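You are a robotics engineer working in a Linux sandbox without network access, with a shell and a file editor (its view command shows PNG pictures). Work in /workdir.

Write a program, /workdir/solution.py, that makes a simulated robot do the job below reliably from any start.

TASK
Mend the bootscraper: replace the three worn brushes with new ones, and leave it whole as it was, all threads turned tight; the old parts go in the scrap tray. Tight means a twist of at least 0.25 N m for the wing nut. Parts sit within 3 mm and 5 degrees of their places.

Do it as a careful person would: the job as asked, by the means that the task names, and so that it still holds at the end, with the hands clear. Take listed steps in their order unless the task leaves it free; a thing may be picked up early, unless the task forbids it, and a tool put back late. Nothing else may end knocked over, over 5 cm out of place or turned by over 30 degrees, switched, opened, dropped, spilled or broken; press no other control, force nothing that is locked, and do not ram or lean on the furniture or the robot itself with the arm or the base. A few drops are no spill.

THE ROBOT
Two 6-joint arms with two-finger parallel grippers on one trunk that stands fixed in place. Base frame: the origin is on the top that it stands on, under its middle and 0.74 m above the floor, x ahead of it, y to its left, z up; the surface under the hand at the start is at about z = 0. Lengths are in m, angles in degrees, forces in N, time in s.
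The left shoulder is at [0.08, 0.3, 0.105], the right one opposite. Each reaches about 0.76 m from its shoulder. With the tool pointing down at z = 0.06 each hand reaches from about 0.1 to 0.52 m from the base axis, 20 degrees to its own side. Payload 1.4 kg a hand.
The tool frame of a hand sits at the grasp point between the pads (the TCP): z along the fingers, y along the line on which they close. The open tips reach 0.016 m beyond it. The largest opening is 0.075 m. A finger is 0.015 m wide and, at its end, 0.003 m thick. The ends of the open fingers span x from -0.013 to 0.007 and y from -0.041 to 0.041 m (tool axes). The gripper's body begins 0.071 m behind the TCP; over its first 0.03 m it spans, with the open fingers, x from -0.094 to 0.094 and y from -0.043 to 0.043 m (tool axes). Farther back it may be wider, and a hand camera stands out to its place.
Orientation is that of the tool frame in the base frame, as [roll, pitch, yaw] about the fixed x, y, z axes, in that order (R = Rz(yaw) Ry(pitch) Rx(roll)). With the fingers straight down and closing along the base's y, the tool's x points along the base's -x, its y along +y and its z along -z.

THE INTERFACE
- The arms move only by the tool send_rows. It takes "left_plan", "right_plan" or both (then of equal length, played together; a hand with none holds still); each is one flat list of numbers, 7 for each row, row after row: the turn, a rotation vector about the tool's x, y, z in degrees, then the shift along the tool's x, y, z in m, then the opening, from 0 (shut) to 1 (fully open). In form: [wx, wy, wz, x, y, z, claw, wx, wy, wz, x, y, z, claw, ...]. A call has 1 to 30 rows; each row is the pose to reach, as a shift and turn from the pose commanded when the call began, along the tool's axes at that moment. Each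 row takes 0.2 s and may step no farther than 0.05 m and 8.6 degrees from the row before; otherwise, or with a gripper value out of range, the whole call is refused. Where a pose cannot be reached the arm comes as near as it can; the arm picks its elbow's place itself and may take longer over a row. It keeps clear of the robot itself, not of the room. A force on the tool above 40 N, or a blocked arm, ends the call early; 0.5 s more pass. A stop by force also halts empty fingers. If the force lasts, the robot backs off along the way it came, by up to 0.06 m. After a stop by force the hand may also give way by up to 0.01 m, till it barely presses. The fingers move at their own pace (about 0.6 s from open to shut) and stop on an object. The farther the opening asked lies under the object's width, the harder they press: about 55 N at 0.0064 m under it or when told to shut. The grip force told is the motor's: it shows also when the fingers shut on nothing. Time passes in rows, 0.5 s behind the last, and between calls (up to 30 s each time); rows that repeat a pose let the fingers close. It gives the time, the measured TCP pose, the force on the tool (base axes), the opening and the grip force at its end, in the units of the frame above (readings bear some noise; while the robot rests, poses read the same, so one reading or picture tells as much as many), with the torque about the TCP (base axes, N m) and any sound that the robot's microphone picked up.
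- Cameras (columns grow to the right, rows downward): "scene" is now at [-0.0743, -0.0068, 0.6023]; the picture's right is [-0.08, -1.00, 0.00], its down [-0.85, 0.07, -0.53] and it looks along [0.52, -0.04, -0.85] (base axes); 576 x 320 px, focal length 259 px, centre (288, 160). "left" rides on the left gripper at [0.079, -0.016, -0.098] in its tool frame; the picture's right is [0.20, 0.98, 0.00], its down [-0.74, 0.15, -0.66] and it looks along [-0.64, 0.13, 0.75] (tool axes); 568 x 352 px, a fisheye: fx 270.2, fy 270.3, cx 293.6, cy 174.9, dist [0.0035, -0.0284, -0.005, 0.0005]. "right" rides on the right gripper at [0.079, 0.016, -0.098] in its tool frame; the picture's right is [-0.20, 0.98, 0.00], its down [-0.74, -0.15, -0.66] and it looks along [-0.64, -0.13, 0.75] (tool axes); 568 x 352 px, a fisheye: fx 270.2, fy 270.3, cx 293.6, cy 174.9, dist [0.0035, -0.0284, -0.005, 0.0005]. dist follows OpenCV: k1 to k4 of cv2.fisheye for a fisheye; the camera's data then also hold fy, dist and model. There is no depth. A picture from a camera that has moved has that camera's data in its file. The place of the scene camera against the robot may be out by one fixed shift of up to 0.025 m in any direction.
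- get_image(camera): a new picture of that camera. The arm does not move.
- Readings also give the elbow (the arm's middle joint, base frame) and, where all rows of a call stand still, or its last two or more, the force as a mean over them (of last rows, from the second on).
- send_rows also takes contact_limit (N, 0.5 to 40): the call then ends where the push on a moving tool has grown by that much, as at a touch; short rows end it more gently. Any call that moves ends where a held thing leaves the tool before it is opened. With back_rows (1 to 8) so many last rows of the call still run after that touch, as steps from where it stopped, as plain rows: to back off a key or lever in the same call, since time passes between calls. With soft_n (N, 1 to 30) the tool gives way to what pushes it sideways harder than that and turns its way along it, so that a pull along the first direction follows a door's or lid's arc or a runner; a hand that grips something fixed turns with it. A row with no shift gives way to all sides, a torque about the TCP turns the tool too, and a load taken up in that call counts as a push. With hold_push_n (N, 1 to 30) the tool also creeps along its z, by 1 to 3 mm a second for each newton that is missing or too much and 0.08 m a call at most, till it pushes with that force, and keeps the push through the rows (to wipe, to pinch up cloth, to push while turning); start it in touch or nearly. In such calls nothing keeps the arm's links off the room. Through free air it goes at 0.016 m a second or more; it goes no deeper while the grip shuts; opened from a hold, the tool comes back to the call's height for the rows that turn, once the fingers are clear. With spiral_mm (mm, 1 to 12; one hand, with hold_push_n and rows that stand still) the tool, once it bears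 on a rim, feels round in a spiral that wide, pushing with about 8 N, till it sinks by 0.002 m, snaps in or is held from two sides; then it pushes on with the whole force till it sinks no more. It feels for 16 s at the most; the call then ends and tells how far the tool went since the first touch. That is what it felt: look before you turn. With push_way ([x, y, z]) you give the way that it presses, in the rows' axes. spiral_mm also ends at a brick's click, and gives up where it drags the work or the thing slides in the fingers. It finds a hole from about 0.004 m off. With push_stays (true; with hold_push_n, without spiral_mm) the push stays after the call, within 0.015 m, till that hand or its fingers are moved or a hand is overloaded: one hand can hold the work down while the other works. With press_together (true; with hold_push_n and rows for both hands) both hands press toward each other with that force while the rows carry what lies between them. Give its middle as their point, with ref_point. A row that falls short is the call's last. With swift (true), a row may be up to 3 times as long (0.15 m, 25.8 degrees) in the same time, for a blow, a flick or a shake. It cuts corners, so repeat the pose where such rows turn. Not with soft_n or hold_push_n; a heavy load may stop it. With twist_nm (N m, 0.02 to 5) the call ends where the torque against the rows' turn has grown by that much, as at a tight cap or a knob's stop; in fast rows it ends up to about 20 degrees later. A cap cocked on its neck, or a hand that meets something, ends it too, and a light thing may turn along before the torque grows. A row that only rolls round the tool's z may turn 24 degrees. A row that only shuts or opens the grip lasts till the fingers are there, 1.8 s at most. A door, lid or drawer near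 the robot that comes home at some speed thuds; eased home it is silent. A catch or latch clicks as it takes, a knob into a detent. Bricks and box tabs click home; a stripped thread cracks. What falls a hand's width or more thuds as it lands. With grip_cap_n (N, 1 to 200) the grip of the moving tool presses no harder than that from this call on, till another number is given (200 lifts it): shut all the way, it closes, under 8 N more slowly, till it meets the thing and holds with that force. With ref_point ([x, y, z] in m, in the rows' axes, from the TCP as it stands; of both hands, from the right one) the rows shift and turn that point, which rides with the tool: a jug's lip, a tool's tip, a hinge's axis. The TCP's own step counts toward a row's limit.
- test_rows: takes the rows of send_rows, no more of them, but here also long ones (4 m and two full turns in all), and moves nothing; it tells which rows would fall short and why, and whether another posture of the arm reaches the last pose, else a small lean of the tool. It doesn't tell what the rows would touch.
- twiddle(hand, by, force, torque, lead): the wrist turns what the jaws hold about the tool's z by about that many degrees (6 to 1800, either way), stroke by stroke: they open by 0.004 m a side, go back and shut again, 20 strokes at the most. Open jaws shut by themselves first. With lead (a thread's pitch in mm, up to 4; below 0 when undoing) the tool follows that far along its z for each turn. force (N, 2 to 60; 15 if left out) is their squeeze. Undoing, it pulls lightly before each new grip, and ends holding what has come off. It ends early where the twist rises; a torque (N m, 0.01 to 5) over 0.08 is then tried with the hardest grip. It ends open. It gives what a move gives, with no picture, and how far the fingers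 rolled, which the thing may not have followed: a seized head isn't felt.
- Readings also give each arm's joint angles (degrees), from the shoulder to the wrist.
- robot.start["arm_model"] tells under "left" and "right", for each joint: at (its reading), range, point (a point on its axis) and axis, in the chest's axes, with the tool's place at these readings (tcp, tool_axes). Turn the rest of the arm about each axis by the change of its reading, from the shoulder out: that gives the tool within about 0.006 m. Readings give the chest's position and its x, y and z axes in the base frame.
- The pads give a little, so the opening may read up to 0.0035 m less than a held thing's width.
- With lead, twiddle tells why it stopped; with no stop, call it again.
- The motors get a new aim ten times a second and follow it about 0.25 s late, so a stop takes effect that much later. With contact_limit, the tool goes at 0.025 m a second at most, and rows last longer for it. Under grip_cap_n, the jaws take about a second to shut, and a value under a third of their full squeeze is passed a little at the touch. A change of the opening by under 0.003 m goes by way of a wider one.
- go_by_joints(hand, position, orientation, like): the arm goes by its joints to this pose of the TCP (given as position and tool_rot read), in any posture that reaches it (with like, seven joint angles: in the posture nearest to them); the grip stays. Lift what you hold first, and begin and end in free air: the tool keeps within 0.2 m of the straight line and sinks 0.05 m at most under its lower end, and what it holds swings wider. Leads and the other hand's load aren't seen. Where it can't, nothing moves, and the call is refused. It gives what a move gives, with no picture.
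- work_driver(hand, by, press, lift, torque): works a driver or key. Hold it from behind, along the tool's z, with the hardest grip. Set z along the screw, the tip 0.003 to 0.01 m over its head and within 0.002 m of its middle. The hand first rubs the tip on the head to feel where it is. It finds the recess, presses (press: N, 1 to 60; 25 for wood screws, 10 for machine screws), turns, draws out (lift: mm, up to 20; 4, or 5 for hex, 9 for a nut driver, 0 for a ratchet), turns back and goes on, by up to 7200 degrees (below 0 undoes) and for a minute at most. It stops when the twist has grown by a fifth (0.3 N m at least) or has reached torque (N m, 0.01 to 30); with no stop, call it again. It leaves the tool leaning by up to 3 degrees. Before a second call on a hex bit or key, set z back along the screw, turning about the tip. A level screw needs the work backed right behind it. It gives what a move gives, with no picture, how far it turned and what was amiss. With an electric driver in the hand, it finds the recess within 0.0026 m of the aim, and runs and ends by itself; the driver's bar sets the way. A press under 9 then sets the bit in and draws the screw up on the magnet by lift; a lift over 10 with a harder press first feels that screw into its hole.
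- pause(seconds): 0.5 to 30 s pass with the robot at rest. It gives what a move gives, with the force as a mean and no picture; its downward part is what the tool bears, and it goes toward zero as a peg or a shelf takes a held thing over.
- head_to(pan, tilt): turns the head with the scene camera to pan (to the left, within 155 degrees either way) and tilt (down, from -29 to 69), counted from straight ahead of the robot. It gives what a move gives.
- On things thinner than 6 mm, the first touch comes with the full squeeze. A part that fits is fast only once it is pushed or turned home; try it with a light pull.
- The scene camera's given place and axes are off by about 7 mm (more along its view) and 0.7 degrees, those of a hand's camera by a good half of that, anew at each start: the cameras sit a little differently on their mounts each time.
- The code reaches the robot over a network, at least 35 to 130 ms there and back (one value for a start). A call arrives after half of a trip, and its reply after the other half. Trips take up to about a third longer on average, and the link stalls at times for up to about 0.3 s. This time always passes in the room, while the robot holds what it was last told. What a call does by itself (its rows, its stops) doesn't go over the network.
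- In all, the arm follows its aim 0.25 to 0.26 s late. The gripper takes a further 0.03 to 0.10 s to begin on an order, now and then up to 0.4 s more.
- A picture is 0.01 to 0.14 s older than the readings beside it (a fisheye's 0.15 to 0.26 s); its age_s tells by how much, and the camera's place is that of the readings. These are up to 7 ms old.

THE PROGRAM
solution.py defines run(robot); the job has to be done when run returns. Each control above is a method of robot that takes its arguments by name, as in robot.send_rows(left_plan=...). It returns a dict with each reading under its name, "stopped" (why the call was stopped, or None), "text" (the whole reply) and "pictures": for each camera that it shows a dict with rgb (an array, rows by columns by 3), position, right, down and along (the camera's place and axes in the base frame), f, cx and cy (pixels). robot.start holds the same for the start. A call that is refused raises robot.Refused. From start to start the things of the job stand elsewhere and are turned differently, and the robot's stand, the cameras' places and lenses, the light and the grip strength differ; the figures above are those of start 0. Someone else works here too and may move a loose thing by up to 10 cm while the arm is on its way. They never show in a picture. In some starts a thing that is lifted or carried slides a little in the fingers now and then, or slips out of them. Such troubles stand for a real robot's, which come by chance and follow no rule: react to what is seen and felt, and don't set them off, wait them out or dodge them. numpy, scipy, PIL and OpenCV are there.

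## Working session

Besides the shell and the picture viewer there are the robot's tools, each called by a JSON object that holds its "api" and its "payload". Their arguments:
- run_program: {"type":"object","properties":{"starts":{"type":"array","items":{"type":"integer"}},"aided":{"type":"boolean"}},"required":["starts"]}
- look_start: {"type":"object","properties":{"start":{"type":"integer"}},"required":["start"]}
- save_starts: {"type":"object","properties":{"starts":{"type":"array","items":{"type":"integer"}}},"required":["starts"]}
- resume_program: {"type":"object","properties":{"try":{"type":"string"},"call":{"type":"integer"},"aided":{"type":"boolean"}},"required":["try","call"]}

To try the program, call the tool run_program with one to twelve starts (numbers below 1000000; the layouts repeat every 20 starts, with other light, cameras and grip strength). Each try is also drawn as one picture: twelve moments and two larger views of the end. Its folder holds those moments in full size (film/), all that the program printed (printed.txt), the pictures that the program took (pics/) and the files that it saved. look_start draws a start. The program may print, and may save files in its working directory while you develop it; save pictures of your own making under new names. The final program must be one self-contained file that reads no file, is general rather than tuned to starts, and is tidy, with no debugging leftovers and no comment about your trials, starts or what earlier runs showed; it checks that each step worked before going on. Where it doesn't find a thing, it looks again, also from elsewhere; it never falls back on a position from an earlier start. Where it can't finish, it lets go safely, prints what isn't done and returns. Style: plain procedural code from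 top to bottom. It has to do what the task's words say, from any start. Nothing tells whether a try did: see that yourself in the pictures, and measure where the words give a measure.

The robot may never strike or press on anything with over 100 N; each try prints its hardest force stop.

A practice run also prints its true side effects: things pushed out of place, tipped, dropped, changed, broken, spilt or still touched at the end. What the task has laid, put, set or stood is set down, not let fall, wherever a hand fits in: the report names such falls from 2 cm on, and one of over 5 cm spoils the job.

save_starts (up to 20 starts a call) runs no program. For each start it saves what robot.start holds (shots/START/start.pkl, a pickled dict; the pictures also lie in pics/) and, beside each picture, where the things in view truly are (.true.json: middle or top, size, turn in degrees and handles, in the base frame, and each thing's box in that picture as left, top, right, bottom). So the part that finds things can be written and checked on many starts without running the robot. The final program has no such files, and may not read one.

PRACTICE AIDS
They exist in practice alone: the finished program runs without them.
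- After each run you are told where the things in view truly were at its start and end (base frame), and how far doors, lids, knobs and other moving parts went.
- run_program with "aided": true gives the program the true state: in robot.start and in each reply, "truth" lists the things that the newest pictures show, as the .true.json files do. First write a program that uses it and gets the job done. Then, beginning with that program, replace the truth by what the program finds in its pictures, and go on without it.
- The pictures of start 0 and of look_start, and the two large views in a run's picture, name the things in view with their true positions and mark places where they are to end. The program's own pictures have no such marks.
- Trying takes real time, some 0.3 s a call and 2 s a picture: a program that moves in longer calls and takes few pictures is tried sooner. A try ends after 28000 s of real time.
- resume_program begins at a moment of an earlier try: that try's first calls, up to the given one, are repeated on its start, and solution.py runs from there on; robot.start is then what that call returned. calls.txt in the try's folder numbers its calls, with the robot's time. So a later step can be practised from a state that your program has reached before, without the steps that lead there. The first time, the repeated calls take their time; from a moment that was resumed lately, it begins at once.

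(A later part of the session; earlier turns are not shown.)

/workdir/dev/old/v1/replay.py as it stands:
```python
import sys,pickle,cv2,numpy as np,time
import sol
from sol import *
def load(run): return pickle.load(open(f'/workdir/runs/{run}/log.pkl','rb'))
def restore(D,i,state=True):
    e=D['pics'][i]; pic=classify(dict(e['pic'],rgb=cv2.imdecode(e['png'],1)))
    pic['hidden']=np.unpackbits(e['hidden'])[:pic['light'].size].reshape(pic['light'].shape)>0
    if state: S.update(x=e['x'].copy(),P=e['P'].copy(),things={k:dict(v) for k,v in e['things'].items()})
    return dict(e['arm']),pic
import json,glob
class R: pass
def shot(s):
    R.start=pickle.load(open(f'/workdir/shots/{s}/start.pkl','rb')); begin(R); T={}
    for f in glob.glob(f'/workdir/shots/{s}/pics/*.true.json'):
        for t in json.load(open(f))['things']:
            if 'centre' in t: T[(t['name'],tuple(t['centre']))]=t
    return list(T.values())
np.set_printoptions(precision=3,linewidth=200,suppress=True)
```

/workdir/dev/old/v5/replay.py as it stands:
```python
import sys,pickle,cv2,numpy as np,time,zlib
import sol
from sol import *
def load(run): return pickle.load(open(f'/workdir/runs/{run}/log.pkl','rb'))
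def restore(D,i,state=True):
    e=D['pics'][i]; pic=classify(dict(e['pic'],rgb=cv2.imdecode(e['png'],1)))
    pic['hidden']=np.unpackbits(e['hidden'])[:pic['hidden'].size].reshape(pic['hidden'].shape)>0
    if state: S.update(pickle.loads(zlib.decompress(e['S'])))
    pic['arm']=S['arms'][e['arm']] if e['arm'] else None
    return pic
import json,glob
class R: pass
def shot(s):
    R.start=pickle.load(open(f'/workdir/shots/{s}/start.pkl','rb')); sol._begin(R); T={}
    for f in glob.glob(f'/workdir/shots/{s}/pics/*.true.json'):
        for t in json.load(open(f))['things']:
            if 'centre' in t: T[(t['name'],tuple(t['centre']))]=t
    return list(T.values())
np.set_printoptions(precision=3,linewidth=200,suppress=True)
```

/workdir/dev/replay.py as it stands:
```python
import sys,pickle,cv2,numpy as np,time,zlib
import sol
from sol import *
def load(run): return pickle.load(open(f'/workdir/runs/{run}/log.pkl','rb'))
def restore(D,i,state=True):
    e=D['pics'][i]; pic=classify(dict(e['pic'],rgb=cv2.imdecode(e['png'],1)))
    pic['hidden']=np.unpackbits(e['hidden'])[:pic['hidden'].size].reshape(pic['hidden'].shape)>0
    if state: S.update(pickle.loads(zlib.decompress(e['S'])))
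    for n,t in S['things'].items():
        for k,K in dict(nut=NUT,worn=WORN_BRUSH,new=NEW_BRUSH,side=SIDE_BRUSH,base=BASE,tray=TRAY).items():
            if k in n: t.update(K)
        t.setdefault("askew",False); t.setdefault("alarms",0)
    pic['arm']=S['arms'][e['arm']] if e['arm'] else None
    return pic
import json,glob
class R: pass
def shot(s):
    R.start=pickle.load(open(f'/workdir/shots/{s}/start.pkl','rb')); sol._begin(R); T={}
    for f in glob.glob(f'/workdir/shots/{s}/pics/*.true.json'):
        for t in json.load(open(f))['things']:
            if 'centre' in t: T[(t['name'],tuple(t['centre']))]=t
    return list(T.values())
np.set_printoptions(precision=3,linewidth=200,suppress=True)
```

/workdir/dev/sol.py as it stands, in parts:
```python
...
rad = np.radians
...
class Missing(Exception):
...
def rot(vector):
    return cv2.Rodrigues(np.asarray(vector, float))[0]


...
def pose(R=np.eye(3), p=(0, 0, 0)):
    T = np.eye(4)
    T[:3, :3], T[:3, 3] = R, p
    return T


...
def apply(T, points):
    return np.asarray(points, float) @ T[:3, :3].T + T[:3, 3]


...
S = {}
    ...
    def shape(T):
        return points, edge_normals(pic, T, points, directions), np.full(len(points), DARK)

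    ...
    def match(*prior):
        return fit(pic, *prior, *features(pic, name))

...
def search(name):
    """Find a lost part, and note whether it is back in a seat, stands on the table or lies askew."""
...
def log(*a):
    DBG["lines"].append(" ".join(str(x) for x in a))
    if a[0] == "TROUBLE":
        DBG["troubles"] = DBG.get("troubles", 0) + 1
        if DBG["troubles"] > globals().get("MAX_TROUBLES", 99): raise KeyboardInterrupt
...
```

```bash
cd /workdir/runs; n=$(grep -n "STEP 12\|STEP 13" 018_start61/log.txt | head -2); echo $n; for s in 61 55 79 62; do echo == $s; grep -E "STEP|TROUBLE|sunk|short|TRUE (left|right) wing" 018_start$s/log.txt | awk '/STEP 12/{p=1} p' | cut -c1-150 | awk '/sunk/{printf "%s ", $2; next} /TRUE/{ if (c++<6) print; next} {c=0; print}' | head -44; done
```

```text
784:STEP 12 call 378 bring ('left side brush', 'base') cpu 46 890:STEP 13 call 421 put_on_nut ('left',) cpu 50
== 61
STEP 12 call 378 bring ('left side brush', 'base') cpu 46
-1.5 -1.5 -1.9 -1.5 -1.0 18.6   short 1.4
STEP 13 call 421 put_on_nut ('left',) cpu 50
      TRUE left wing nut [ 193. -180.   11.] -94.0 0 est-true [-1.1 -5.4  0. ] 0.0 base [0.385, -0.108] -90.0 est-true [ 0. -2.]
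      TRUE left wing nut [ 192. -180.   11.] -95.0 0 est-true [-0.7 -5.4  0. ] 1.1 base [0.385, -0.108] -90.0 est-true [ 0. -2.]
      TRUE left wing nut [ 194. -180.   25.] -94.0 0 est-true [-0.8 -5.   0.4] 0.2 base [0.385, -0.108] -90.0 est-true [ 0. -2.]
      TRUE left wing nut [389.  -4. 126.] -119.0 1 est-true [-1.9 -4.6  2. ] 0.9 base [0.385, -0.108] -90.0 est-true [-0.1 -1.8]
      TRUE left wing nut [388.  -3. 110.] -119.0 0 est-true [-1.8 -4.   3.1] 0.7 base [0.385, -0.108] -90.0 est-true [-0.1 -1.8]
-1.8       TRUE left wing nut [388.  -4. 110.] -118.0 1 est-true [-1.1 -4.2  2.7] 0.0 base [0.385, -0.108] -90.0 est-true [-0.1 -1.8]
-2.2 -2.7 -2.3 -2.2 2.9 2.5 2.4 -2.9 -2.5 -2.2 2.8 -2.6   short 14.7
TROUBLE the left wing nut did not go down into its place
      TRUE left wing nut [384.  -5. 129.] -119.0 2 est-true [-1.8 -3.5  1.5] 1.3 base [0.385, -0.107] -90.0 est-true [-0.6 -1.8]
      TRUE left wing nut [386.  -4. 110.] -119.0 1 est-true [-2.2 -3.5  1.8] 1.0 base [0.385, -0.107] -90.0 est-true [-0.6 -1.8]
2.8       TRUE left wing nut [387.  -4. 110.] -119.0 1 est-true [-1.8 -3.6  3.3] 1.2 base [0.385, -0.107] -90.0 est-true [-0.6 -1.8]
-2.5       TRUE left wing nut [388.  -3. 112.] -119.0 2 est-true [-2.3 -3.4  2.7] 1.0 base [0.385, -0.107] -90.0 est-true [-0.6 -1.8]
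-2.6       TRUE left wing nut [386.  -2. 110.] -119.0 1 est-true [-1.7 -3.6  3.5] 1.0 base [0.385, -0.107] -90.0 est-true [-0.6 -1.8]
-2.4       TRUE left wing nut [385.  -3. 110.] -119.0 1 est-true [-2.  -3.7  3.3] 1.2 base [0.385, -0.107] -90.0 est-true [-0.6 -1.8]
-2.3 2.4 2.8 -2.4 -2.4 -2.5 -2.3 -2.0 -2.4   short 16.0
TROUBLE the left wing nut did not go down into its place
      TRUE left wing nut [ 201. -176.   29.] 179.0 1 est-true [-2.8 -3.4  0.2] 1.4 base [0.385, -0.107] -90.0 est-true [-0.6 -1.8]
      TRUE left wing nut [ 195. -183.   11.] 179.0 1 est-true [-2.2 -2.9  0. ] 1.0 base [0.385, -0.107] -90.0 est-true [-0.6 -1.8]
  short 0.2
      TRUE left wing nut [ 195. -183.   11.] 179.0 0 est-true [-2.6 -3.1  0. ] 1.0 base [0.385, -0.107] -90.0 est-true [-0.6 -1.8]
      TRUE left wing nut [ 195. -183.   11.] 179.0 0 est-true [-2.6 -3.1  0. ] 1.0 base [0.385, -0.107] -90.0 est-true [-0.6 -1.8]
      TRUE left wing nut [ 195. -183.   11.] 179.0 0 est-true [-2.6 -2.6  0. ] -1.0 base [0.385, -0.107] -90.0 est-true [-0.6 -1.8]
      TRUE left wing nut [ 195. -184.   11.] 179.0 0 est-true [-2.6 -3.2  0. ] -0.7 base [0.385, -0.107] -90.0 est-true [-0.6 -1.8]
      TRUE left wing nut [ 195. -185.   26.] 179.0 0 est-true [-2.2 -2.6 -0.2] -0.4 base [0.385, -0.107] -90.0 est-true [-0.6 -1.8]
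      TRUE left wing nut [386.  -5. 129.] -118.0 1 est-true [-2.4 -3.8  2. ] 0.3 base [0.385, -0.107] -90.0 est-true [-0.1 -1.4]
3.1   short 0.3
      TRUE left wing nut [385.  -5. 105.] -118.0 0 est-true [-0.4 -1.9  0. ] 0.2 base [0.385, -0.107] -90.0 est-true [-0.1 -1.4]
      TRUE left wing nut [385.  -5. 105.] -118.0 0 est-true [-0.4 -1.9  0. ] 0.2 base [0.385, -0.107] -90.0 est-true [-0.1 -1.4]
      TRUE left wing nut [385.  -5. 104.] 132.0 0 est-true [-0.5 -1.9  0.6] 0.3 base [0.385, -0.107] -90.0 est-true [-0.  -1.4]
      TRUE left wing nut [385.  -6. 104.] -47.0 0 est-true [-0.8 -0.3 -0. ] -0.3 base [0.385, -0.107] -90.0 est-true [-0.2 -0.8]
      TRUE left wing nut [385.  -5. 103.] 133.0 0 est-true [-0.8 -1.3  0.4] -0.2 base [0.385, -0.107] -90.0 est-true [-0.2 -0.8]
      TRUE left wing nut [385.  -5. 102.] -48.0 0 est-true [-0.8 -1.3  0.7] 0.5 base [0.385, -0.107] -90.0 est-true [-0.2 -0.8]
STEP 14 call 626 bring ('right side brush', 'base') cpu 66
16.2   short -0.9
STEP 15 call 655 put_on_nut ('right',) cpu 72
      TRUE right wing nut [ 195. -452.   11.] 177.0 0 est-true [-4.   0.1  0. ] 1.0 base [0.385, -0.107] -90.0 est-true [-0.7 -1.3]
      TRUE right wing nut [ 195. -451.   12.] 177.0 1 est-true [-4.   1.1 -1. ] 1.0 base [0.385, -0.107] -90.0 est-true [-0.7 -1.3]
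      TRUE right wing nut [ 195. -449.   27.] 177.0 1 est-true [-3.7 -0.2  0.2] 0.8 base [0.385, -0.107] -90.0 est-true [-0.7 -1.3]
      TRUE right wing nut [ 387. -208.  127.] -145.0 1 est-true [-2.8 -2.3  1. ] 0.4 base [0.385, -0.107] -90.0 est-true [-0.8 -1.1]
      TRUE right wing nut [ 387. -208.  114.] -145.0 1 est-true [-3.6 -2.   0.8] 0.5 base [0.385, -0.107] -90.0 est-true [-0.8 -1.1]
5.0       TRUE right wing nut [ 385. -209.  105.] -146.0 0 est-true [-3.4 -2.  -0.5] 1.3 base [0.385, -0.107] -90.0 est-true [-0.8 -1.1]
== 55
STEP 12 call 425 bring ('left side brush', 'base') cpu 51
17.0   short 3.4
STEP 13 call 455 put_on_nut ('left',) cpu 56
      TRUE left wing nut [ 172. -165.   11.] 174.0 0 est-true [-2.  -2.4  0. ] 0.0 base [0.335, -0.108] -90.0 est-true [ 0.6 -3. ]
      TRUE left wing nut [ 172. -166.   11.] 174.0 0 est-true [-2.  -1.1  0. ] -0.0 base [0.335, -0.108] -90.0 est-true [ 0.6 -3. ]
      TRUE left wing nut [ 171. -166.   27.] 174.0 0 est-true [-0.6 -1.2 -0.3] 0.1 base [0.335, -0.108] -90.0 est-true [ 0.6 -3. ]
      TRUE left wing nut [337.  -5. 127.] -113.0 1 est-true [-0.4 -5.   2.1] -0.5 base [0.335, -0.108] -90.0 est-true [ 0.3 -2.8]
      TRUE left wing nut [336.  -5. 112.] -113.0 0 est-true [-0.2 -4.6  2.9] -0.4 base [0.335, -0.108] -90.0 est-true [ 0.3 -2.8]
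3.0       TRUE left wing nut [337.  -4. 110.] -113.0 1 est-true [-0.1 -4.5  3.3] -0.4 base [0.335, -0.108] -90.0 est-true [ 0.3 -2.8]
-2.5 -2.6 2.3 2.6 2.6 2.5 -2.7 -2.7 -2.6 -2.2 2.7 -2.3   short 14.7
TROUBLE the left wing nut did not go down into its place
      TRUE left wing nut [335.  -6. 128.] -114.0 2 est-true [-0.3 -4.   2.3] 0.5 base [0.335, -0.108] -90.0 est-true [ 0.1 -2. ]
      TRUE left wing nut [335.  -4. 112.] -114.0 1 est-true [-0.4 -4.2  2.2] 0.8 base [0.335, -0.108] -90.0 est-true [ 0.1 -2. ]
2.8       TRUE left wing nut [338.  -2. 111.] -113.0 2 est-true [-0.1 -4.4  3.3] -0.1 base [0.335, -0.108] -90.0 est-true [ 0.1 -2. ]
-2.5       TRUE left wing nut [337.  -3. 110.] -114.0 1 est-true [-1.  -4.2  3.5] 0.6 base [0.335, -0.108] -90.0 est-true [ 0.1 -2. ]
-2.7       TRUE left wing nut [335.  -3. 110.] -114.0 1 est-true [-0.4 -4.2  3.4] 0.8 base [0.335, -0.108] -90.0 est-true [ 0.1 -2. ]
-2.6       TRUE left wing nut [333.  -4. 111.] -113.0 1 est-true [-0.4 -4.2  2.9] -0.0 base [0.335, -0.108] -90.0 est-true [ 0.1 -2. ]
2.7 2.7 2.6 -2.4 -2.6 -2.5 -2.3 -2.1 -2.2   short 15.6
TROUBLE the left wing nut did not go down into its place
      TRUE left wing nut [ 180. -159.   28.] 179.0 1 est-true [-0.5 -1.6  0.3] 1.1 base [0.335, -0.107] -90.0 est-true [ 0.1 -3. ]
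      TRUE left wing nut [ 177. -162.   11.] 179.0 1 est-true [-0.3 -1.8  0.1] 0.9 base [0.335, -0.107] -90.0 est-true [ 0.1 -3. ]
  short 0.1
      TRUE left wing nut [ 177. -162.   11.] 179.0 0 est-true [-0.5 -2.   0. ] 0.9 base [0.335, -0.107] -90.0 est-true [ 0.1 -3. ]
      TRUE left wing nut [ 177. -162.   11.] 179.0 0 est-true [-0.5 -2.   0. ] 0.9 base [0.335, -0.107] -90.0 est-true [ 0.1 -3. ]
      TRUE left wing nut [ 177. -162.   11.] 179.0 0 est-true [-1. -3.  0.] -1.0 base [0.335, -0.107] -90.0 est-true [ 0.1 -3. ]
      TRUE left wing nut [ 177. -163.   11.] 179.0 0 est-true [-1.  -2.2  0. ] -1.4 base [0.335, -0.107] -90.0 est-true [ 0.1 -3. ]
      TRUE left wing nut [ 176. -164.   27.] 179.0 0 est-true [-0.6 -1.9 -0.5] -1.5 base [0.335, -0.107] -90.0 est-true [ 0.1 -3. ]
      TRUE left wing nut [334.  -6. 130.] -111.0 1 est-true [-0.7 -4.3  1.3] -2.2 base [0.335, -0.107] -90.0 est-true [ 0.1 -3. ]
3.0   short 1.0
      TRUE left wing nut [335.  -5. 105.] -111.0 0 est-true [-0.2 -3.5  0. ] -2.1 base [0.335, -0.107] -90.0 est-true [ 0.1 -3. ]
      TRUE left wing nut [335.  -5. 105.] -111.0 0 est-true [-0.2 -3.5  0. ] -2.1 base [0.335, -0.107] -90.0 est-true [ 0.1 -3. ]
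      TRUE left wing nut [335.  -5. 104.] 139.0 0 est-true [-0.1 -4.   0.6] -2.0 base [0.335, -0.107] -90.0 est-true [ 0.3 -3.5]
      TRUE left wing nut [335.  -5. 104.] -40.0 0 est-true [-0.1 -3.3 -0. ] -3.1 base [0.335, -0.107] -90.0 est-true [ 0.3 -2.8]
      TRUE left wing nut [335.  -6. 103.] 140.0 0 est-true [-0.1 -2.3  0.4] -2.7 base [0.335, -0.107] -90.0 est-true [ 0.3 -2.8]
      TRUE left wing nut [335.  -6. 102.] -40.0 0 est-true [-0.1 -2.3  0.7] -3.2 base [0.335, -0.107] -90.0 est-true [ 0.3 -2.8]
STEP 14 call 660 bring ('right side brush', 'base') cpu 72
2.2 13.4   short -1.6
STEP 15 call 691 put_on_nut ('right',) cpu 78
TROUBLE the right wing nut was not at its place
== 79
STEP 12 call 415 bring ('left side brush', 'base') cpu 51
-3.2 -3.0 -3.0 -3.1 16.1   short 2.9
STEP 13 call 455 put_on_nut ('left',) cpu 55
      TRUE left wing nut [  22. -478.   11.] 128.0 0 est-true [-1.6 10.9 -0. ] -2.0
      TRUE left wing nut [  23. -479.   11.] 138.0 0 est-true [-1.7 12.5  0. ] -12.1
      TRUE left wing nut [ -10. -501.   30.] 138.0 0 est-true [-2.3 12.3  0.3] -12.3
      TRUE left wing nut [337.  -2. 127.] -101.0 0 est-true [-1.2 -6.7  3.4] -12.6 base [0.335, -0.108] -90.0 est-true [ 1.1 -1.2]
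      TRUE left wing nut [338.   0. 110.] -101.0 1 est-true [-1.7 -7.1  3.3] -12.4 base [0.335, -0.108] -90.0 est-true [ 1.1 -1.2]
-3.4       TRUE left wing nut [339.   0. 110.] -101.0 1 est-true [-1.3 -7.2  4.6] -12.6 base [0.335, -0.108] -90.0 est-true [ 1.1 -1.2]
-3.4 -3.5 -3.3 -3.1 -3.3 -3.2 -3.4 -3.6 -3.5 -3.4 -3.3 -3.1   short 14.7
TROUBLE the left wing nut did not go down into its place
TROUBLE the left wing nut has shifted in the fingers
      TRUE left wing nut [ 275. -622.   13.] -180.0 20 est-true [-16.9   4.4  -2.5] 0.0
      TRUE left wing nut [ 279. -622.   11.] 180.0 0 est-true [-2.   4.7  0. ] -2.6
      TRUE left wing nut [ 279. -622.   11.] 180.0 0 est-true [-6.   3.2  0. ] -2.0
      TRUE left wing nut [ 279. -622.   11.] 180.0 0 est-true [-6.   4.9  0. ] -1.9
      TRUE left wing nut [ 278. -621.   25.] 180.0 1 est-true [-5.9  5.   0.7] -1.9
      TRUE left wing nut [338.  -3. 127.] -112.0 0 est-true [-1.1 -4.8  2.9] -1.6 base [0.335, -0.108] -90.0 est-true [0.9 0.1]
-2.5 -2.8 -2.6 -2.7 -2.6 -2.6 -2.6 -2.8 -2.8 -2.9 -2.2 2.4 -2.8   short 15.3
TROUBLE the left wing nut did not go down into its place
      TRUE left wing nut [337.  -4. 125.] -112.0 2 est-true [-1.7 -4.9  2.7] -1.5 base [0.335, -0.108] -90.0 est-true [0.5 0.1]
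      TRUE left wing nut [337.  -3. 112.] -112.0 2 est-true [-1.  -4.2  2.1] -1.4 base [0.335, -0.108] -90.0 est-true [0.5 0.1]
-2.8       TRUE left wing nut [338.  -1. 110.] -112.0 2 est-true [-0.5 -5.4  4. ] -1.3 base [0.335, -0.108] -90.0 est-true [0.5 0.1]
-2.7       TRUE left wing nut [338.  -1. 110.] -112.0 2 est-true [-0.8 -3.8  3.7] -1.4 base [0.335, -0.108] -90.0 est-true [0.5 0.1]
-2.7       TRUE left wing nut [337.   0. 110.] -112.0 2 est-true [-0.8 -4.1  4. ] -1.5 base [0.335, -0.108] -90.0 est-true [0.5 0.1]
-2.6       TRUE left wing nut [335.  -1. 110.] -112.0 2 est-true [-0.9 -4.7  3.5] -1.4 base [0.335, -0.108] -90.0 est-true [0.5 0.1]
-2.5 -2.6 -2.8 -2.9 -3.1 -2.8 -2.6 2.5 -2.5   short 15.4
TROUBLE the left wing nut did not go down into its place
      TRUE left wing nut [  18. -489.   28.] 92.0 2 est-true [ 1.9  9.9 -0.2] -1.9
      TRUE left wing nut [  20. -482.   11.] 92.0 0 est-true [ 2.  10.2 -0.7] -1.9
  short -0.6
      TRUE left wing nut [  20. -482.   11.] 93.0 0 est-true [ 2.  10.6 -0. ] -2.9
      TRUE left wing nut [  20. -482.   11.] 93.0 0 est-true [ 2.  10.6 -0. ] -2.9
TROUBLE no hand can take hold of the left wing nut
      TRUE left wing nut [  20. -482.   11.] 93.0 0 est-true [ 1.   5.8 -3.1] -1.2 base [0.335, -0.108] -90.0 est-true [-0.5  0.9]
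      TRUE left wing nut [  20. -482.   11.] 93.0 0 est-true [ 1.   5.8 -3.1] -1.2
      TRUE left wing nut [ 218. -623.   12.] -177.0 1 est-true [ 0.4  4.4 -5.3] -2.8
      TRUE left wing nut [ 218. -623.   11.] -177.0 0 est-true [0.2 3.6 0. ] -2.5
      TRUE left wing nut [ 218. -623.   11.] -177.0 0 est-true [-2.8  5.1  0. ] -1.0
      TRUE left wing nut [ 218. -620.   11.] -177.0 0 est-true [-2.9  4.2  0. ] -1.0
-2.6 -2.9 -3.0 -2.8 -2.8 -2.6 -2.4 -2.9 -3.0 -2.9 -2.9 2.1 -2.9   short 15.6
TROUBLE the left wing nut did not go down into its place
      TRUE left wing nut [337.  -3. 127.] -113.0 2 est-true [-0.9 -2.3  2.3] -0.6 base [0.335, -0.107] -90.0 est-true [0.4 0.5]
      TRUE left wing nut [336.  -1. 112.] -113.0 2 est-true [ 0.  -2.6  3.4] -0.5 base [0.335, -0.107] -90.0 est-true [0.4 0.5]
== 62
STEP 12 call 424 bring ('left side brush', 'base') cpu 48
17.1   short 0.4
STEP 13 call 451 put_on_nut ('left',) cpu 52
      TRUE left wing nut [154. 489.  11.] 10.0 0 est-true [-1.4  2.   0. ] 0.0
      TRUE left wing nut [154. 487.  11.] 10.0 0 est-true [-1.3  3.1  0. ] -0.1
      TRUE left wing nut [154. 486.  25.] 10.0 0 est-true [-1.5  3.6  0.6] -0.1
      TRUE left wing nut [386.  94. 128.] -12.0 1 est-true [ 0.5 -0.3  0.8] -0.4 base [0.385, -0.008] -90.0 est-true [0.5 0.4]
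      TRUE left wing nut [385.  94. 113.] -12.0 1 est-true [ 0.3 -0.2  0.7] -0.0 base [0.385, -0.008] -90.0 est-true [0.5 0.4]
4.8       TRUE left wing nut [385.  94. 105.] -12.0 0 est-true [-0.  -0.3 -0.8] -0.4 base [0.385, -0.008] -90.0 est-true [0.5 0.4]
  short -0.8
      TRUE left wing nut [385.  94. 105.] -12.0 0 est-true [ 0.2 -0.1  0. ] -0.3 base [0.385, -0.008] -90.0 est-true [0.5 0.4]
      TRUE left wing nut [385.  94. 105.] -12.0 0 est-true [ 0.2 -0.1  0. ] -0.3 base [0.385, -0.008] -90.0 est-true [0.5 0.4]
      TRUE left wing nut [385.  94. 104.] -122.0 0 est-true [ 0.2 -0.2  0.6] -0.2 base [0.385, -0.008] -90.0 est-true [0.5 0.3]
      TRUE left wing nut [385.  94. 104.] 58.0 0 est-true [-0.2  0.6 -0. ] -0.1 base [0.385, -0.008] -90.0 est-true [0.2 1.1]
      TRUE left wing nut [385.  94. 103.] -122.0 0 est-true [-0.2  0.6  0.4] -0.0 base [0.385, -0.008] -90.0 est-true [0.2 1.1]
      TRUE left wing nut [385.  94. 102.] 58.0 0 est-true [-0.2  0.6  0.7] -0.3 base [0.385, -0.008] -90.0 est-true [0.2 1.1]
STEP 14 call 555 bring ('right side brush', 'base') cpu 57
17.3   short 10.7
TROUBLE the right side brush did not go down into its place
17.2   short 10.7
TROUBLE the right side brush did not go down into its place
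  short -1.7
15.5   short -1.3
STEP 15 call 633 put_on_nut ('right',) cpu 74
      TRUE right wing nut [  43. -494.   11.] 176.0 0 est-true [-2.1 -2.6  0. ] 2.0
      TRUE right wing nut [  43. -494.   11.] 176.0 0 est-true [-2.  -0.8  0. ] 2.1
      TRUE right wing nut [  43. -494.   27.] 176.0 0 est-true [-2.1 -0.5  0.5] 2.2
      TRUE right wing nut [ 386. -111.  129.] -132.0 1 est-true [-0.9 -1.6  0.6] 2.1 base [0.385, -0.008] -90.0 est-true [-0.1 -0.8]
      TRUE right wing nut [ 386. -109.  114.] -132.0 1 est-true [-1.2 -1.6  1.2] 2.2 base [0.385, -0.008] -90.0 est-true [-0.1 -0.8]
4.4       TRUE right wing nut [ 385. -110.  105.] -132.0 0 est-true [-0.9 -0.8  0.2] 2.3 base [0.385, -0.008] -90.0 est-true [-0.1 -0.8]
  short 0.2
      TRUE right wing nut [ 385. -110.  105.] -132.0 0 est-true [ 0.2 -0.3  0. ] 2.2 base [0.385, -0.008] -90.0 est-true [-0.1 -0.8]
      TRUE right wing nut [ 385. -110.  105.] -132.0 0 est-true [ 0.2 -0.3  0. ] 2.2 base [0.385, -0.008] -90.0 est-true [-0.1 -0.8]
      TRUE right wing nut [ 385. -110.  104.] 118.0 0 est-true [ 0.1 -0.3  0.6] 2.7 base [0.385, -0.008] -90.0 est-true [-0.1 -0.8]
      TRUE right wing nut [ 385. -110.  104.] -62.0 0 est-true [-0.  -0.1 -0. ] 2.5 base [0.385, -0.008] -90.0 est-true [-0.1 -0.6]
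      TRUE right wing nut [ 385. -110.  103.] 118.0 0 est-true [-0.  -0.1  0.4] 2.8 base [0.385, -0.008] -90.0 est-true [-0.1 -0.6]
      TRUE right wing nut [ 385. -110.  102.] -62.0 0 est-true [-0.  -0.1  0.7] 2.9 base [0.385, -0.008] -90.0 est-true [-0.1 -0.6]
```

```bash
cd /workdir/runs; ls 018_start65 018_start65/film | head -40; grep ENDS 018_start65/log.txt; grep -n "leant\|blocked" 018_start65/log.txt | head -3 | cut -c180-700; grep -c "leant" 01[78]*/log.txt; python3 -c "
import cv2,numpy as np,glob
f=sorted(glob.glob('018_start65/film/*.png')); print([(x,cv2.imread(x).shape) for x in f[-3:]])
a=[cv2.resize(cv2.imread(x),(720,int(720*cv2.imread(x).shape[0]/cv2.imread(x).shape[1]))) for x in f[-2:]]
h=max(x.shape[0] for x in a); a=[np.pad(x,((0,h-x.shape[0]),(0,0),(0,0))) for x in a]
cv2.imwrite('/workdir/pics/m2.png',np.hstack(a))"
```

```text
018_start65:
calls.txt
film
film.png
log.pkl
log.txt
pics
printed.txt
solution.py

018_start65/film:
00_0s.png
01_18s.png
02_35s.png
03_53s.png
04_76s.png
05_101s.png
06_132s.png
07_167s.png
08_211s.png
09_249s.png
10_309s.png
11_372s.png
ENDS {'left': np.float64(0.5750000000000001), 'right': np.float64(-0.6350000000000001)}
 blocked; the commanded pose is now the measured one {'the left forearm leant on something, up to 24 N': ''}
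 blocked; the commanded pose is now the measured one {'the left forearm leant on something, up to 24 N': ''}
p to 10 N': ''}
017_start23/log.txt:0
017_start24/log.txt:0
017_start32/log.txt:0
017_start35/log.txt:0
017_start37/log.txt:0
017_start41/log.txt:0
017_start47/log.txt:0
017_start48/log.txt:0
018_start55/log.txt:0
018_start60/log.txt:0
018_start61/log.txt:0
018_start62/log.txt:0
018_start65/log.txt:21
018_start66/log.txt:0
018_start68/log.txt:0
018_start69/log.txt:0
018_start73/log.txt:0
018_start74/log.txt:0
018_start78/log.txt:0
018_start79/log.txt:0
[('018_start65/film/09_249s.png', (400, 640, 3)), ('018_start65/film/10_309s.png', (400, 640, 3)), ('018_start65/film/11_372s.png', (400, 640, 3))]
```

View /workdir/pics/m2.png

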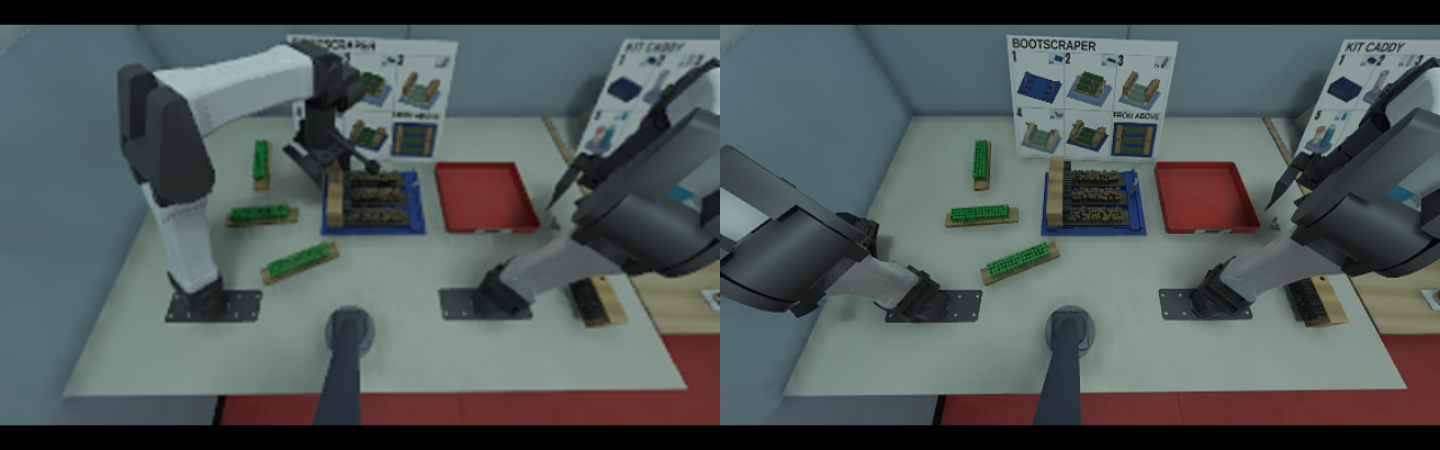

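```bash
cd /workdir/dev; python3 - <<'EOF'
from replay import *
D=load('018_start65'); restore(D,len(D['pics'])-1); a=S['arms']['left']
def joints(q):
    T=a['chest']; out=[]
    for ax,p,an in zip(a['axes'],a['points'],rad(q-a['at'])):
        out.append(apply(T,p)); T=T@pose(rot(ax*an),p-rot(ax*an)@p)
    return (1000*np.array(out)).round().astype(int).tolist()
for m in [m for m in D['moves'] if m['stop'] and 'blocked' in m['stop']][:14:2]:
    print(m['q'].round(),joints(m['q']),(1000*m['tool'][:3,3]).round())
print(a['range'])
import glob
mx={}
for r in sorted(glob.glob('../runs/01[78]*')):
    D=load(r.split('/')[-1]); restore(D,len(D['pics'])-1); a=S['arms']['left']
    b=[t for m in D['moves'] for t in m['truth'] or [] if 'boots' in t['name']][0]['centre'][1]
    ys=np.array([[j[1] for j in joints(m['q'])] for m in D['moves'] if m['name']=='left'])
    print(r[-7:],'wall',round(1000*b+600),'est %.0f'%(1000*S['ends']['left']-1000*b-600),'right est %.0f'%(1000*S['ends']['right']-1000*b+600),'joint room',round(1000*b+600)-ys.max(0))
EOF
```

```text
[-60. -17. 136.  55.  80. -55.] [[60, 300, 64], [70, 317, 105], [30, 250, 357], [154, 460, 292], [178, 501, 223], [165, 467, 184]] [151. 455.  42.]
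[-55. -14. 134.  53.  81. -48.] [[60, 300, 64], [71, 316, 105], [34, 263, 361], [174, 462, 292], [202, 502, 224], [187, 470, 185]] [173. 460.  42.]
[-64. -19. 137.  59.  80. -62.] [[60, 300, 64], [69, 318, 105], [31, 241, 355], [138, 461, 294], [157, 501, 223], [146, 464, 186]] [132. 448.  44.]
[-65. -19. 137.  59.  80. -63.] [[60, 300, 64], [68, 318, 105], [32, 238, 354], [134, 461, 293], [152, 500, 221], [142, 463, 184]] [127. 448.  42.]
[-69. -21. 138.  61.  80. -67.] [[60, 300, 64], [67, 319, 105], [33, 229, 351], [120, 460, 296], [135, 499, 223], [128, 462, 187]] [113. 446.  45.]
[-66. -19. 137.  60.  80. -63.] [[60, 300, 64], [68, 318, 105], [32, 238, 354], [133, 461, 293], [150, 500, 221], [141, 463, 184]] [126. 446.  43.]
[-66. -19. 137.  61.  80. -64.] [[60, 300, 64], [68, 318, 105], [33, 238, 354], [131, 462, 293], [148, 500, 221], [138, 462, 185]] [122. 444.  43.]
[[-148.  173.]
 [ -88.  118.]
 [   2.  175.]
 [ -88.   88.]
 [   2.  178.]
 [-118.  118.]]
start23 wall 792 est -27 right est -17 joint room [492 472 343 203 170 194]
start24 wall 692 est 23 right est 23 joint room [392 372 302  99  70 108]
start32 wall 692 est -7 right est -7 joint room [392 372 301 100  77 121]
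start35 wall 492 est -22 right est 8 joint room [192 189 192 166 161 166]
start37 wall 542 est 23 right est 43 joint room [242 229 160  96  75 100]
start41 wall 492 est -17 right est -12 joint room [192 189 146 160 153 160]
start47 wall 542 est -22 right est -32 joint room [242 230 140 106  87 109]
start48 wall 792 est -7 right est -12 joint room [492 472 354 127  87 127]
start55 wall 492 est 3 right est -7 joint room [192 186 138 131 120 132]
start60 wall 492 est -7 right est -2 joint room [192 187 148 146 137 146]
start61 wall 492 est 3 right est 8 joint room [192 186 192 134 122 133]
start62 wall 592 est -2 right est 8 joint room [292 274 272 102  60  93]
start65 wall 542 est 33 right est 23 joint room [242 223 235  76  40  72]
start66 wall 492 est -2 right est 23 joint room [192 187 187 139 129 139]
start68 wall 792 est -7 right est 3 joint room [492 472 345 108  69 109]
start69 wall 592 est 3 right est -7 joint room [292 277 271 116  86 114]
start73 wall 492 est 3 right est 8 joint room [192 185 151 126 113 127]
start74 wall 492 est -2 right est -12 joint room [192 186 192 140 129 138]
start78 wall 542 est 3 right est 53 joint room [242 229 171  94  75  99]
start79 wall 492 est 8 right est -12 joint room [192 185 157 126 112 126]
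```

```bash
cd /workdir/runs; for s in 79 61; do n=$(grep -n "STEP 13" 018_start$s/log.txt | cut -d: -f1); sed -n "$n,$((n+46))p" 018_start$s/log.txt | grep -v "TEST\|    off" | cut -c1-170; done
```

```text
STEP 13 call 455 put_on_nut ('left',) cpu 55
GRIP left wing nut right [-0.003  0.     0.02 ] lean 10 0
 travel cost 1.81 top 133 lack 0 rows 25
t696 c457 r [  18.8 -468.3   51.8] yaw -45.4 z [ 7. -7.] lag [-0.  -0.7 -0.8  1.1  0.3  0. ] F [ 1.  -0.9  2.8] Mz -0.04 gap 74.7 0.1   
PHOTO 64 right
  spots [('0.51', array([  20., -467.,    0.]), -54)]
   fit 1.00 surprise 0.0 [-0.  0. -0.] [ 0. -0.  0.]
 travel cost 0.00 top 51 lack 0 rows 2
t698 c460 r [  18.6 -463.5   51.8] yaw -53.9 z [ 5.8 -8.3] lag [ 0.2 -0.1 -0.5  0.8 -0.6 -0.6] F [ 0.  -2.8  1.4] Mz 0.03 gap 74.7 0.1   
      TRUE left wing nut [  22. -478.   11.] 128.0 0 est-true [-1.6 10.9 -0. ] -2.0
t699 c461 r [  18.5 -463.    20.9] yaw -54.1 z [ 5.8 -8.1] lag [-0.3 -1.1 -0.4  0.8 -0.5 -0.5] F [-0.8  1.5  1. ] Mz 0.02 gap 74.7 0.1   
t700 c462 r [  18.4 -462.6   19.2] yaw -54.1 z [ 5.8 -7.7] lag [-0.3 -0.6 -0.3  0.6 -0.5 -0.5] F [-0.1 -1.4 -0.1] Mz -0.02 gap 14.4 55.0 {'grip_cap_n': 200}  
      TRUE left wing nut [  23. -479.   11.] 138.0 0 est-true [-1.7 12.5  0. ] -12.1
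t702 c463 r [  18.  -461.9   37. ] yaw -54.1 z [ 5.7 -7.7] lag [-0.4  0.2  0.2  0.3 -0.4 -0.4] F [ 0.5  0.7 -1.2] Mz 0.01 gap 14.4 55.1   
t702 c464 r [ -15.1 -484.8   38.6] yaw -54.3 z [ 5.6 -7.6] lag [ 0.3 -0.7  0.4  1.   0.4  0.4] F [ 2.   2.1 -1.9] Mz -0.03 gap 14.4 54.8   
      TRUE left wing nut [ -10. -501.   30.] 138.0 0 est-true [-2.3 12.3  0.3] -12.3
  lookouts 89 [('4.0', array([-120.,    0.,   40.]), 0), ('4.1', array([-180.,    0.,   40.]), 0)]
 travel cost 4.12 top 158 lack 0 rows 22
t709 c466 r [ 286.4 -120.7  159.4] yaw 66.6 z [3.6 8.9] lag [-0.  -0.4  0.1 -0.1  0.3  0.6] F [-0.4 -1.9 -2. ] Mz -0.02 gap 14.4 55.0   
PHOTO 65 right
  see base
   fit 0.88 surprise 6.3 [-1.9  1.6 -0.6] [0.1 0.1 0.4]
 travel cost 2.14 top 140 lack 0 rows 5
t712 c469 r [333.8 -12.1 140.1] yaw 66.6 z [4.5 9.3] lag [-0.2 -0.1 -0.3  0.3 -0.3 -0.3] F [1.8 1.7 0.8] Mz 0.04 gap 14.4 55.1   
PHOTO 66 right
  see base
   fit 0.97 surprise 8.3 [-0.   1.7  0.9] [ 0.2 -0.1  0.1]
      TRUE left wing nut [337.  -2. 127.] -101.0 0 est-true [-1.2 -6.7  3.4] -12.6 base [0.335, -0.108] -90.0 est-true [ 1.1 -1.2]
t714 c472 r [334.4 -11.5 121.6] yaw 66.5 z [3.5 8.7] lag [ 0.2 -0.4 -0.9  0.8  0.3  0.3] F [-1.1 -0.7  1.1] Mz -0.04 gap 14.4 54.9   
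      TRUE left wing nut [338.   0. 110.] -101.0 1 est-true [-1.7 -7.1  3.3] -12.4 base [0.335, -0.108] -90.0 est-true [ 1.1 -1.2]
t716 c473 r [334.3 -11.9 121.6] yaw 66.4 z [4.2 9.3] lag [ 0.4  0.2 -2.1  1.6 -0.5 -0.3] F [2.1 3.  6.6] Mz 0.02 gap 14.4 55.3   
  sunk -3.4
t716 c474 r [335.  -12.1 129.4] yaw 66.4 z [3.7 8.4] lag [ 0.4 -0.4  0.3 -0.2 -0.3  0.4] F [-3.5 -5.4 -3.9] Mz 0.03 gap 14.4 55.0   
t717 c475 r [335.8 -11.5 122.8] yaw 66.4 z [3.7 8.7] lag [ 0.5  1.1 -0.9  0.8  0.5  0.6] F [1.  2.3 1. ] Mz 0.01 gap 14.4 54.4   
      TRUE left wing nut [339.   0. 110.] -101.0 1 est-true [-1.3 -7.2  4.6] -12.6 base [0.335, -0.108] -90.0 est-true [ 1.1 -1.2]
t718 c476 r [335.8 -11.6 121.6] yaw 66.4 z [4.2 9.3] lag [ 0.5  0.2 -2.1  1.6  0.4  0.5] F [2.7 3.9 6.8] Mz -0.07 gap 14.4 55.7   
  sunk -3.4
STEP 13 call 421 put_on_nut ('left',) cpu 50
GRIP left wing nut right [-0.004  0.     0.02 ] lean 15 0
 travel cost 0.82 top 119 lack 0 rows 15
t624 c423 r [ 193.5 -189.1   48.4] yaw 89.5 z [-0.1 14.4] lag [-0.4 -0.1 -0.4  0.3  0.3 -0.1] F [0.2 0.2 1.9] Mz -0.01 gap 74.8 0.0   
PHOTO 57 right
  spots [('0.77', array([ 192., -185.,    0.]), 86)]
   fit 1.00 surprise 0.0 [ 0.  0. -0.] [ 0. -0. -0.]
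 travel cost 0.00 top 50 lack 0 rows 1
t626 c426 r [ 190.8 -189.9   48.5] yaw 86.3 z [ 0.9 14.6] lag [-0.3  0.6 -0.2  0.3 -0.5 -0.6] F [ 0.2 -0.5 -0.3] Mz 0.07 gap 74.8 0.0   
      TRUE left wing nut [ 193. -180.   11.] -94.0 0 est-true [-1.1 -5.4  0. ] 0.0 base [0.385, -0.108] -90.0 est-true [ 0. -2.]
t627 c427 r [ 191.3 -189.9   18.2] yaw 86.0 z [ 0.6 14.4] lag [-0.4  0.2 -0.5  0.3 -0.5 -0.6] F [-1.1  0.8  1.3] Mz -0.02 gap 74.8 0.1   
t628 c428 r [ 191.1 -190.1   17. ] yaw 85.9 z [ 0.6 14.3] lag [-0.4  0.3 -0.3  0.1 -0.5 -0.5] F [0.2 0.9 2.4] Mz 0.03 gap 16.0 53.7 {'grip_cap_n': 200}  
      TRUE left wing nut [ 192. -180.   11.] -95.0 0 est-true [-0.7 -5.4  0. ] 1.1 base [0.385, -0.108] -90.0 est-true [ 0. -2.]
t629 c429 r [ 193.  -189.7   31.4] yaw 86.1 z [ 0.4 14.1] lag [-0.   1.3  0.3 -0.6 -0.4 -0.3] F [-1.2  0.3 -2.3] Mz -0.01 gap 16.0 53.5   
      TRUE left wing nut [ 194. -180.   25.] -94.0 0 est-true [-0.8 -5.   0.4] 0.2 base [0.385, -0.108] -90.0 est-true [ 0. -2.]
  lookouts 89 [('4.0', array([-120.,    0.,   40.]), 0), ('4.1', array([-180.,    0.,   40.]), 0)]
 travel cost 1.33 top 156 lack 0 rows 7
t632 c431 r [ 328.1 -116.9  154.7] yaw 62.1 z [ 6.5 12.7] lag [ 0.4 -0.1  0.3 -0.5 -0.7 -0.6] F [-3.3 -2.7 -3.5] Mz 0.03 gap 16.0 54.5   
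PHOTO 58 right
  see base
   fit 0.94 surprise 1.6 [-0.6 -0.1 -0.5] [-0.1 -0.1  0.2]
 travel cost 2.09 top 138 lack 0 rows 5
t636 c434 r [384.5 -11.4 135.7] yaw 62.0 z [ 7.4 12.8] lag [-0.3  0.8 -0.8  0.3 -0.2 -0.3] F [4.2 3.5 2.1] Mz 0.03 gap 16.0 54.2   
PHOTO 59 right
  see base
   fit 0.95 surprise 8.5 [-0.3  1.9  1. ] [ 0.2 -0.1  0.1]
      TRUE left wing nut [389.  -4. 126.] -119.0 1 est-true [-1.9 -4.6  2. ] 0.9 base [0.385, -0.108] -90.0 est-true [-0.1 -1.8]
t638 c437 r [384.  -11.2 119.1] yaw 61.8 z [ 7.  12.6] lag [-0.3  1.2 -0.5  0.2  0.6 -0. ] F [3.8 3.7 2.2] Mz 0.03 gap 16.0 54.4   
      TRUE left wing nut [388.  -3. 110.] -119.0 0 est-true [-1.8 -4.   3.1] 0.7 base [0.385, -0.108] -90.0 est-true [-0.1 -1.8]
t639 c438 r [383.4 -11.4 117.8] yaw 62.0 z [ 7.6 13.3] lag [ 0.2 -0.1 -1.2  0.4  0.6  0.6] F [-2.1 -1.5  1. ] Mz -0.02 gap 16.0 53.9   
  sunk -1.8
t640 c439 r [383.2 -12.6 124.6] yaw 62.2 z [ 6.7 12.4] lag [ 0.4 -0.7  1.4 -1.1  0.5  0.3] F [-4.8 -6.  -3.4] Mz 0.01 gap 16.0 54.1   
t641 c440 r [384.7 -12.3 118.7] yaw 62.1 z [ 6.7 12.5] lag [ 0.5  0.  -0.4  0.4  0.5  0.4] F [2.6 3.3 2. ] Mz 0.01 gap 16.0 53.8   
      TRUE left wing nut [388.  -4. 110.] -118.0 1 est-true [-1.1 -4.2  2.7] 0.0 base [0.385, -0.108] -90.0 est-true [-0.1 -1.8]
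t642 c441 r [384.4 -12.6 118.2] yaw 62.1 z [ 7.3 13. ] lag [ 0.4  0.1 -1.5  1.   0.6  0.4] F [2.3 3.1 5.8] Mz -0.03 gap 16.0 53.9   
  sunk -2.2
t642 c442 r [385.8 -11.3 125.5] yaw 62.1 z [ 6.5 12.3] lag [ 0.5 -0.   0.  -0.2  0.5  0.4] F [-6.1 -4.5 -2.5] Mz -0.05 gap 16.0 54.0   
```

```bash
cd /workdir/dev; cat > t_nutput.py <<'EOF'
import re,glob,sys,numpy as np
np.set_printoptions(precision=1,suppress=True)
for r in sorted(glob.glob('../runs/'+sys.argv[1])):
    L=open(r+'/log.txt').read().split('\n')
    for k,l in enumerate(L):
        if l.startswith('STEP') and 'put_on_nut' in l:
            j=next((j for j in range(k,len(L)) if L[j].startswith('  sunk')),None)
            if j is None: continue
            ts=[x for x in L[k:j] if 'TRUE' in x and 'nut' in x]; mv=[x for x in L[k:j] if re.match(r't\d',x)][-2]; fits=[x.split('surprise')[1] for x in L[k:j] if x.startswith('   fit')][-2:]
            f=lambda x:[np.array(v.split(),float) for v in re.findall(r'est-true \[([^\]]*)\]',x)]
            e=f(ts[-1]); e=e[0]-np.r_[e[1],0] if len(e)>1 else e[0]
            yaw=float(re.search(r'yaw (\S+)',mv).group(1)); c,s=np.cos(np.radians(yaw)),np.sin(np.radians(yaw))
            print(r[-7:],l.split()[5][2],mv.split()[2],'yaw %4.0f'%yaw,'fwd/left/up',np.array([c*e[0]+s*e[1],-s*e[0]+c*e[1],e[2]]),re.search(r'gap \S+',mv).group(0),L[j],'|',' | '.join(x.split(']')[0] for x in fits))
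EOF
python3 t_nutput.py '01[78]*'
```

```text
start23 l l yaw   19 fwd/left/up [-2.   0.8  0. ] gap 15.8   sunk 5.4 |  1.6 [0.6 0.3 0.1 |  1.1 [-0.   0.8 -0.3
start23 r l yaw  -12 fwd/left/up [-0.3  1.1  0. ] gap 15.8   sunk 4.9 |  1.2 [ 0.1 -0.8  0.1 |  8.2 [-0.2 -2.2 -0. 
start24 l l yaw    2 fwd/left/up [-0.3 -1.   0.5] gap 15.9   sunk 5.2 |  0.9 [ 0.3 -0.2  0.3 |  0.8 [-0.1 -0.2 -0.2
start24 r r yaw   62 fwd/left/up [-1.3 -0.   1.4] gap 15.9   sunk 4.2 |  2.4 [ 0.6 -0.9  0.2 |  3.4 [-0.4  0.4  0.9
start32 l l yaw    2 fwd/left/up [-1.8  0.2 -1. ] gap 15.6   sunk 6.4 |  1.2 [ 0.5 -0.7  0.5 |  0.3 [-0.2  0.  -0.3
start32 r r yaw   62 fwd/left/up [-2.7  0.1  2.5] gap 15.8   sunk -1.9 |  10.8 [ 2.5 -2.9 -0.6 |  4.2 [-1.2  1.2  0.5
start37 l l yaw  -23 fwd/left/up [-1.9 -0.2  1.1] gap 16.0   sunk 4.7 |  1.6 [ 0.3 -0.4 -0.2 |  1.7 [ 0.6  0.2 -0.3
start37 r r yaw   48 fwd/left/up [-1.3  0.5  0.8] gap 15.8   sunk 4.9 |  8.1 [ 2.4 -0.8  0.4 |  2.2 [0.5 0.3 0.3
start47 l l yaw  -23 fwd/left/up [-1.5  1.   0.5] gap 15.8   sunk 4.1 |  4.2 [ 0.9 -0.6 -0.1 |  1.5 [ 0.3  0.1 -0.5
start47 r r yaw   47 fwd/left/up [-0.8  1.4 -1.7] gap 15.8   sunk 1.6 |  1.6 [ 0.6 -0.1 -0.1 |  1.2 [ 0.   0.2 -0.1
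start48 l l yaw   20 fwd/left/up [-2.2 -0.9  1.5] gap 15.7   sunk 4.1 |  2.0 [-0.6 -0.9 -0.1 |  4.3 [-0.1  1.6 -0.1
start48 r l yaw  -13 fwd/left/up [-1.   0.6 -0.3] gap 15.8   sunk 5.7 |  0.7 [-0.  -0.4  0.1 |  0.5 [-0.1  0.1  0.2
start55 l r yaw   67 fwd/left/up [-1.9 -0.3  2.9] gap 15.9   sunk 3.0 |  1.6 [-0.2  0.4 -0.4 |  5.8 [-0.1  1.4  0.8
start60 l r yaw   62 fwd/left/up [-2.  -0.3  2.5] gap 15.6   sunk 3.2 |  2.6 [-0.9  1.4  0.2 |  9.8 [0.2 2.  1.1
start60 r r yaw   35 fwd/left/up [-2.6 -0.6  0.2] gap 15.8   sunk 5.4 |  4.3 [-1.9 -0.3  0.4 |  2.1 [-0.7 -0.1  0.3
start61 l r yaw   62 fwd/left/up [-2.7  0.5  3.1] gap 16.0   sunk -1.8 |  1.6 [-0.6 -0.1 -0.5 |  8.5 [-0.3  1.9  1. 
start61 r r yaw   36 fwd/left/up [-2.8  0.9  0.8] gap 15.8   sunk 5.0 |  2.4 [-0.6 -0.8 -0.6 |  1.6 [-0.1  0.1 -0.3
start62 l l yaw  -12 fwd/left/up [-0.1 -0.6  0.7] gap 15.7   sunk 4.8 |  5.6 [ 1.  -0.9 -0.4 |  0.7 [ 0.1  0.5 -0.3
start62 r r yaw   50 fwd/left/up [-1.3  0.3  1.2] gap 15.7   sunk 4.4 |  3.3 [ 1.5 -0.3 -0.5 |  2.2 [-0.1  0.8  0. 
start66 l r yaw   62 fwd/left/up [-3.   0.2  1.1] gap 15.9   sunk 3.1 |  0.9 [ 0.2 -0.5 -0.6 |  7.0 [0.3 1.8 0.8
start66 r r yaw   35 fwd/left/up [-0.6 -0.7  0.6] gap 15.8   sunk 5.3 |  1.8 [-1.   0.8  0.2 |  1.8 [-0.3 -0.   0.2
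start68 l l yaw   19 fwd/left/up [-3.8  0.9  1.9] gap 15.6   sunk -1.6 |  2.7 [ 0.4 -0.2 -0.1 |  1.4 [-0.1  1.  -0.3
start68 r l yaw  -12 fwd/left/up [-1.4  1.6 -0.3] gap 15.8   sunk 6.1 |  1.2 [ 0.6  1.8 -0.6 |  12.2 [-0.1 -2.5 -0.2
start69 l l yaw  -12 fwd/left/up [-2.8  1.2  1.1] gap 15.9   sunk 4.4 |  1.2 [-0.1  0.5 -0.3 |  2.0 [ 0.1 -0.3 -1.5
start69 r r yaw   50 fwd/left/up [-2.9  0.8 -0.7] gap 15.9   sunk 6.7 |  3.9 [-0.9 -0.4 -0.7 |  1.4 [0.1 0.6 0.1
start74 l r yaw   62 fwd/left/up [-2.2 -0.5  2.7] gap 15.9   sunk 4.2 |  0.1 [0.1 0.1 0.1 |  5.8 [0.3 1.4 0.7
start74 r r yaw   36 fwd/left/up [-2.4 -0.4  1.1] gap 15.9   sunk 3.5 |  0.7 [ 0.1 -0.1  0.2 |  1.0 [-0.   0.   0.4
start78 l l yaw  -23 fwd/left/up [-3.  -0.8  2.2] gap 15.9   sunk -2.1 |  2.2 [ 0.6  0.4 -0.6 |  1.9 [ 1.6 -0.5 -1.8
start78 r r yaw   47 fwd/left/up [-1.5  0.4  1.2] gap 15.9   sunk -0.5 |  2.6 [-0.2  0.5 -0.4 |  3.6 [ 0.3  0.7 -0.2
start79 l r yaw   66 fwd/left/up [-6.5  0.2  3.3] gap 14.4   sunk -3.4 |  6.3 [-1.9  1.6 -0.6 |  8.3 [-0.   1.7  0.9
```

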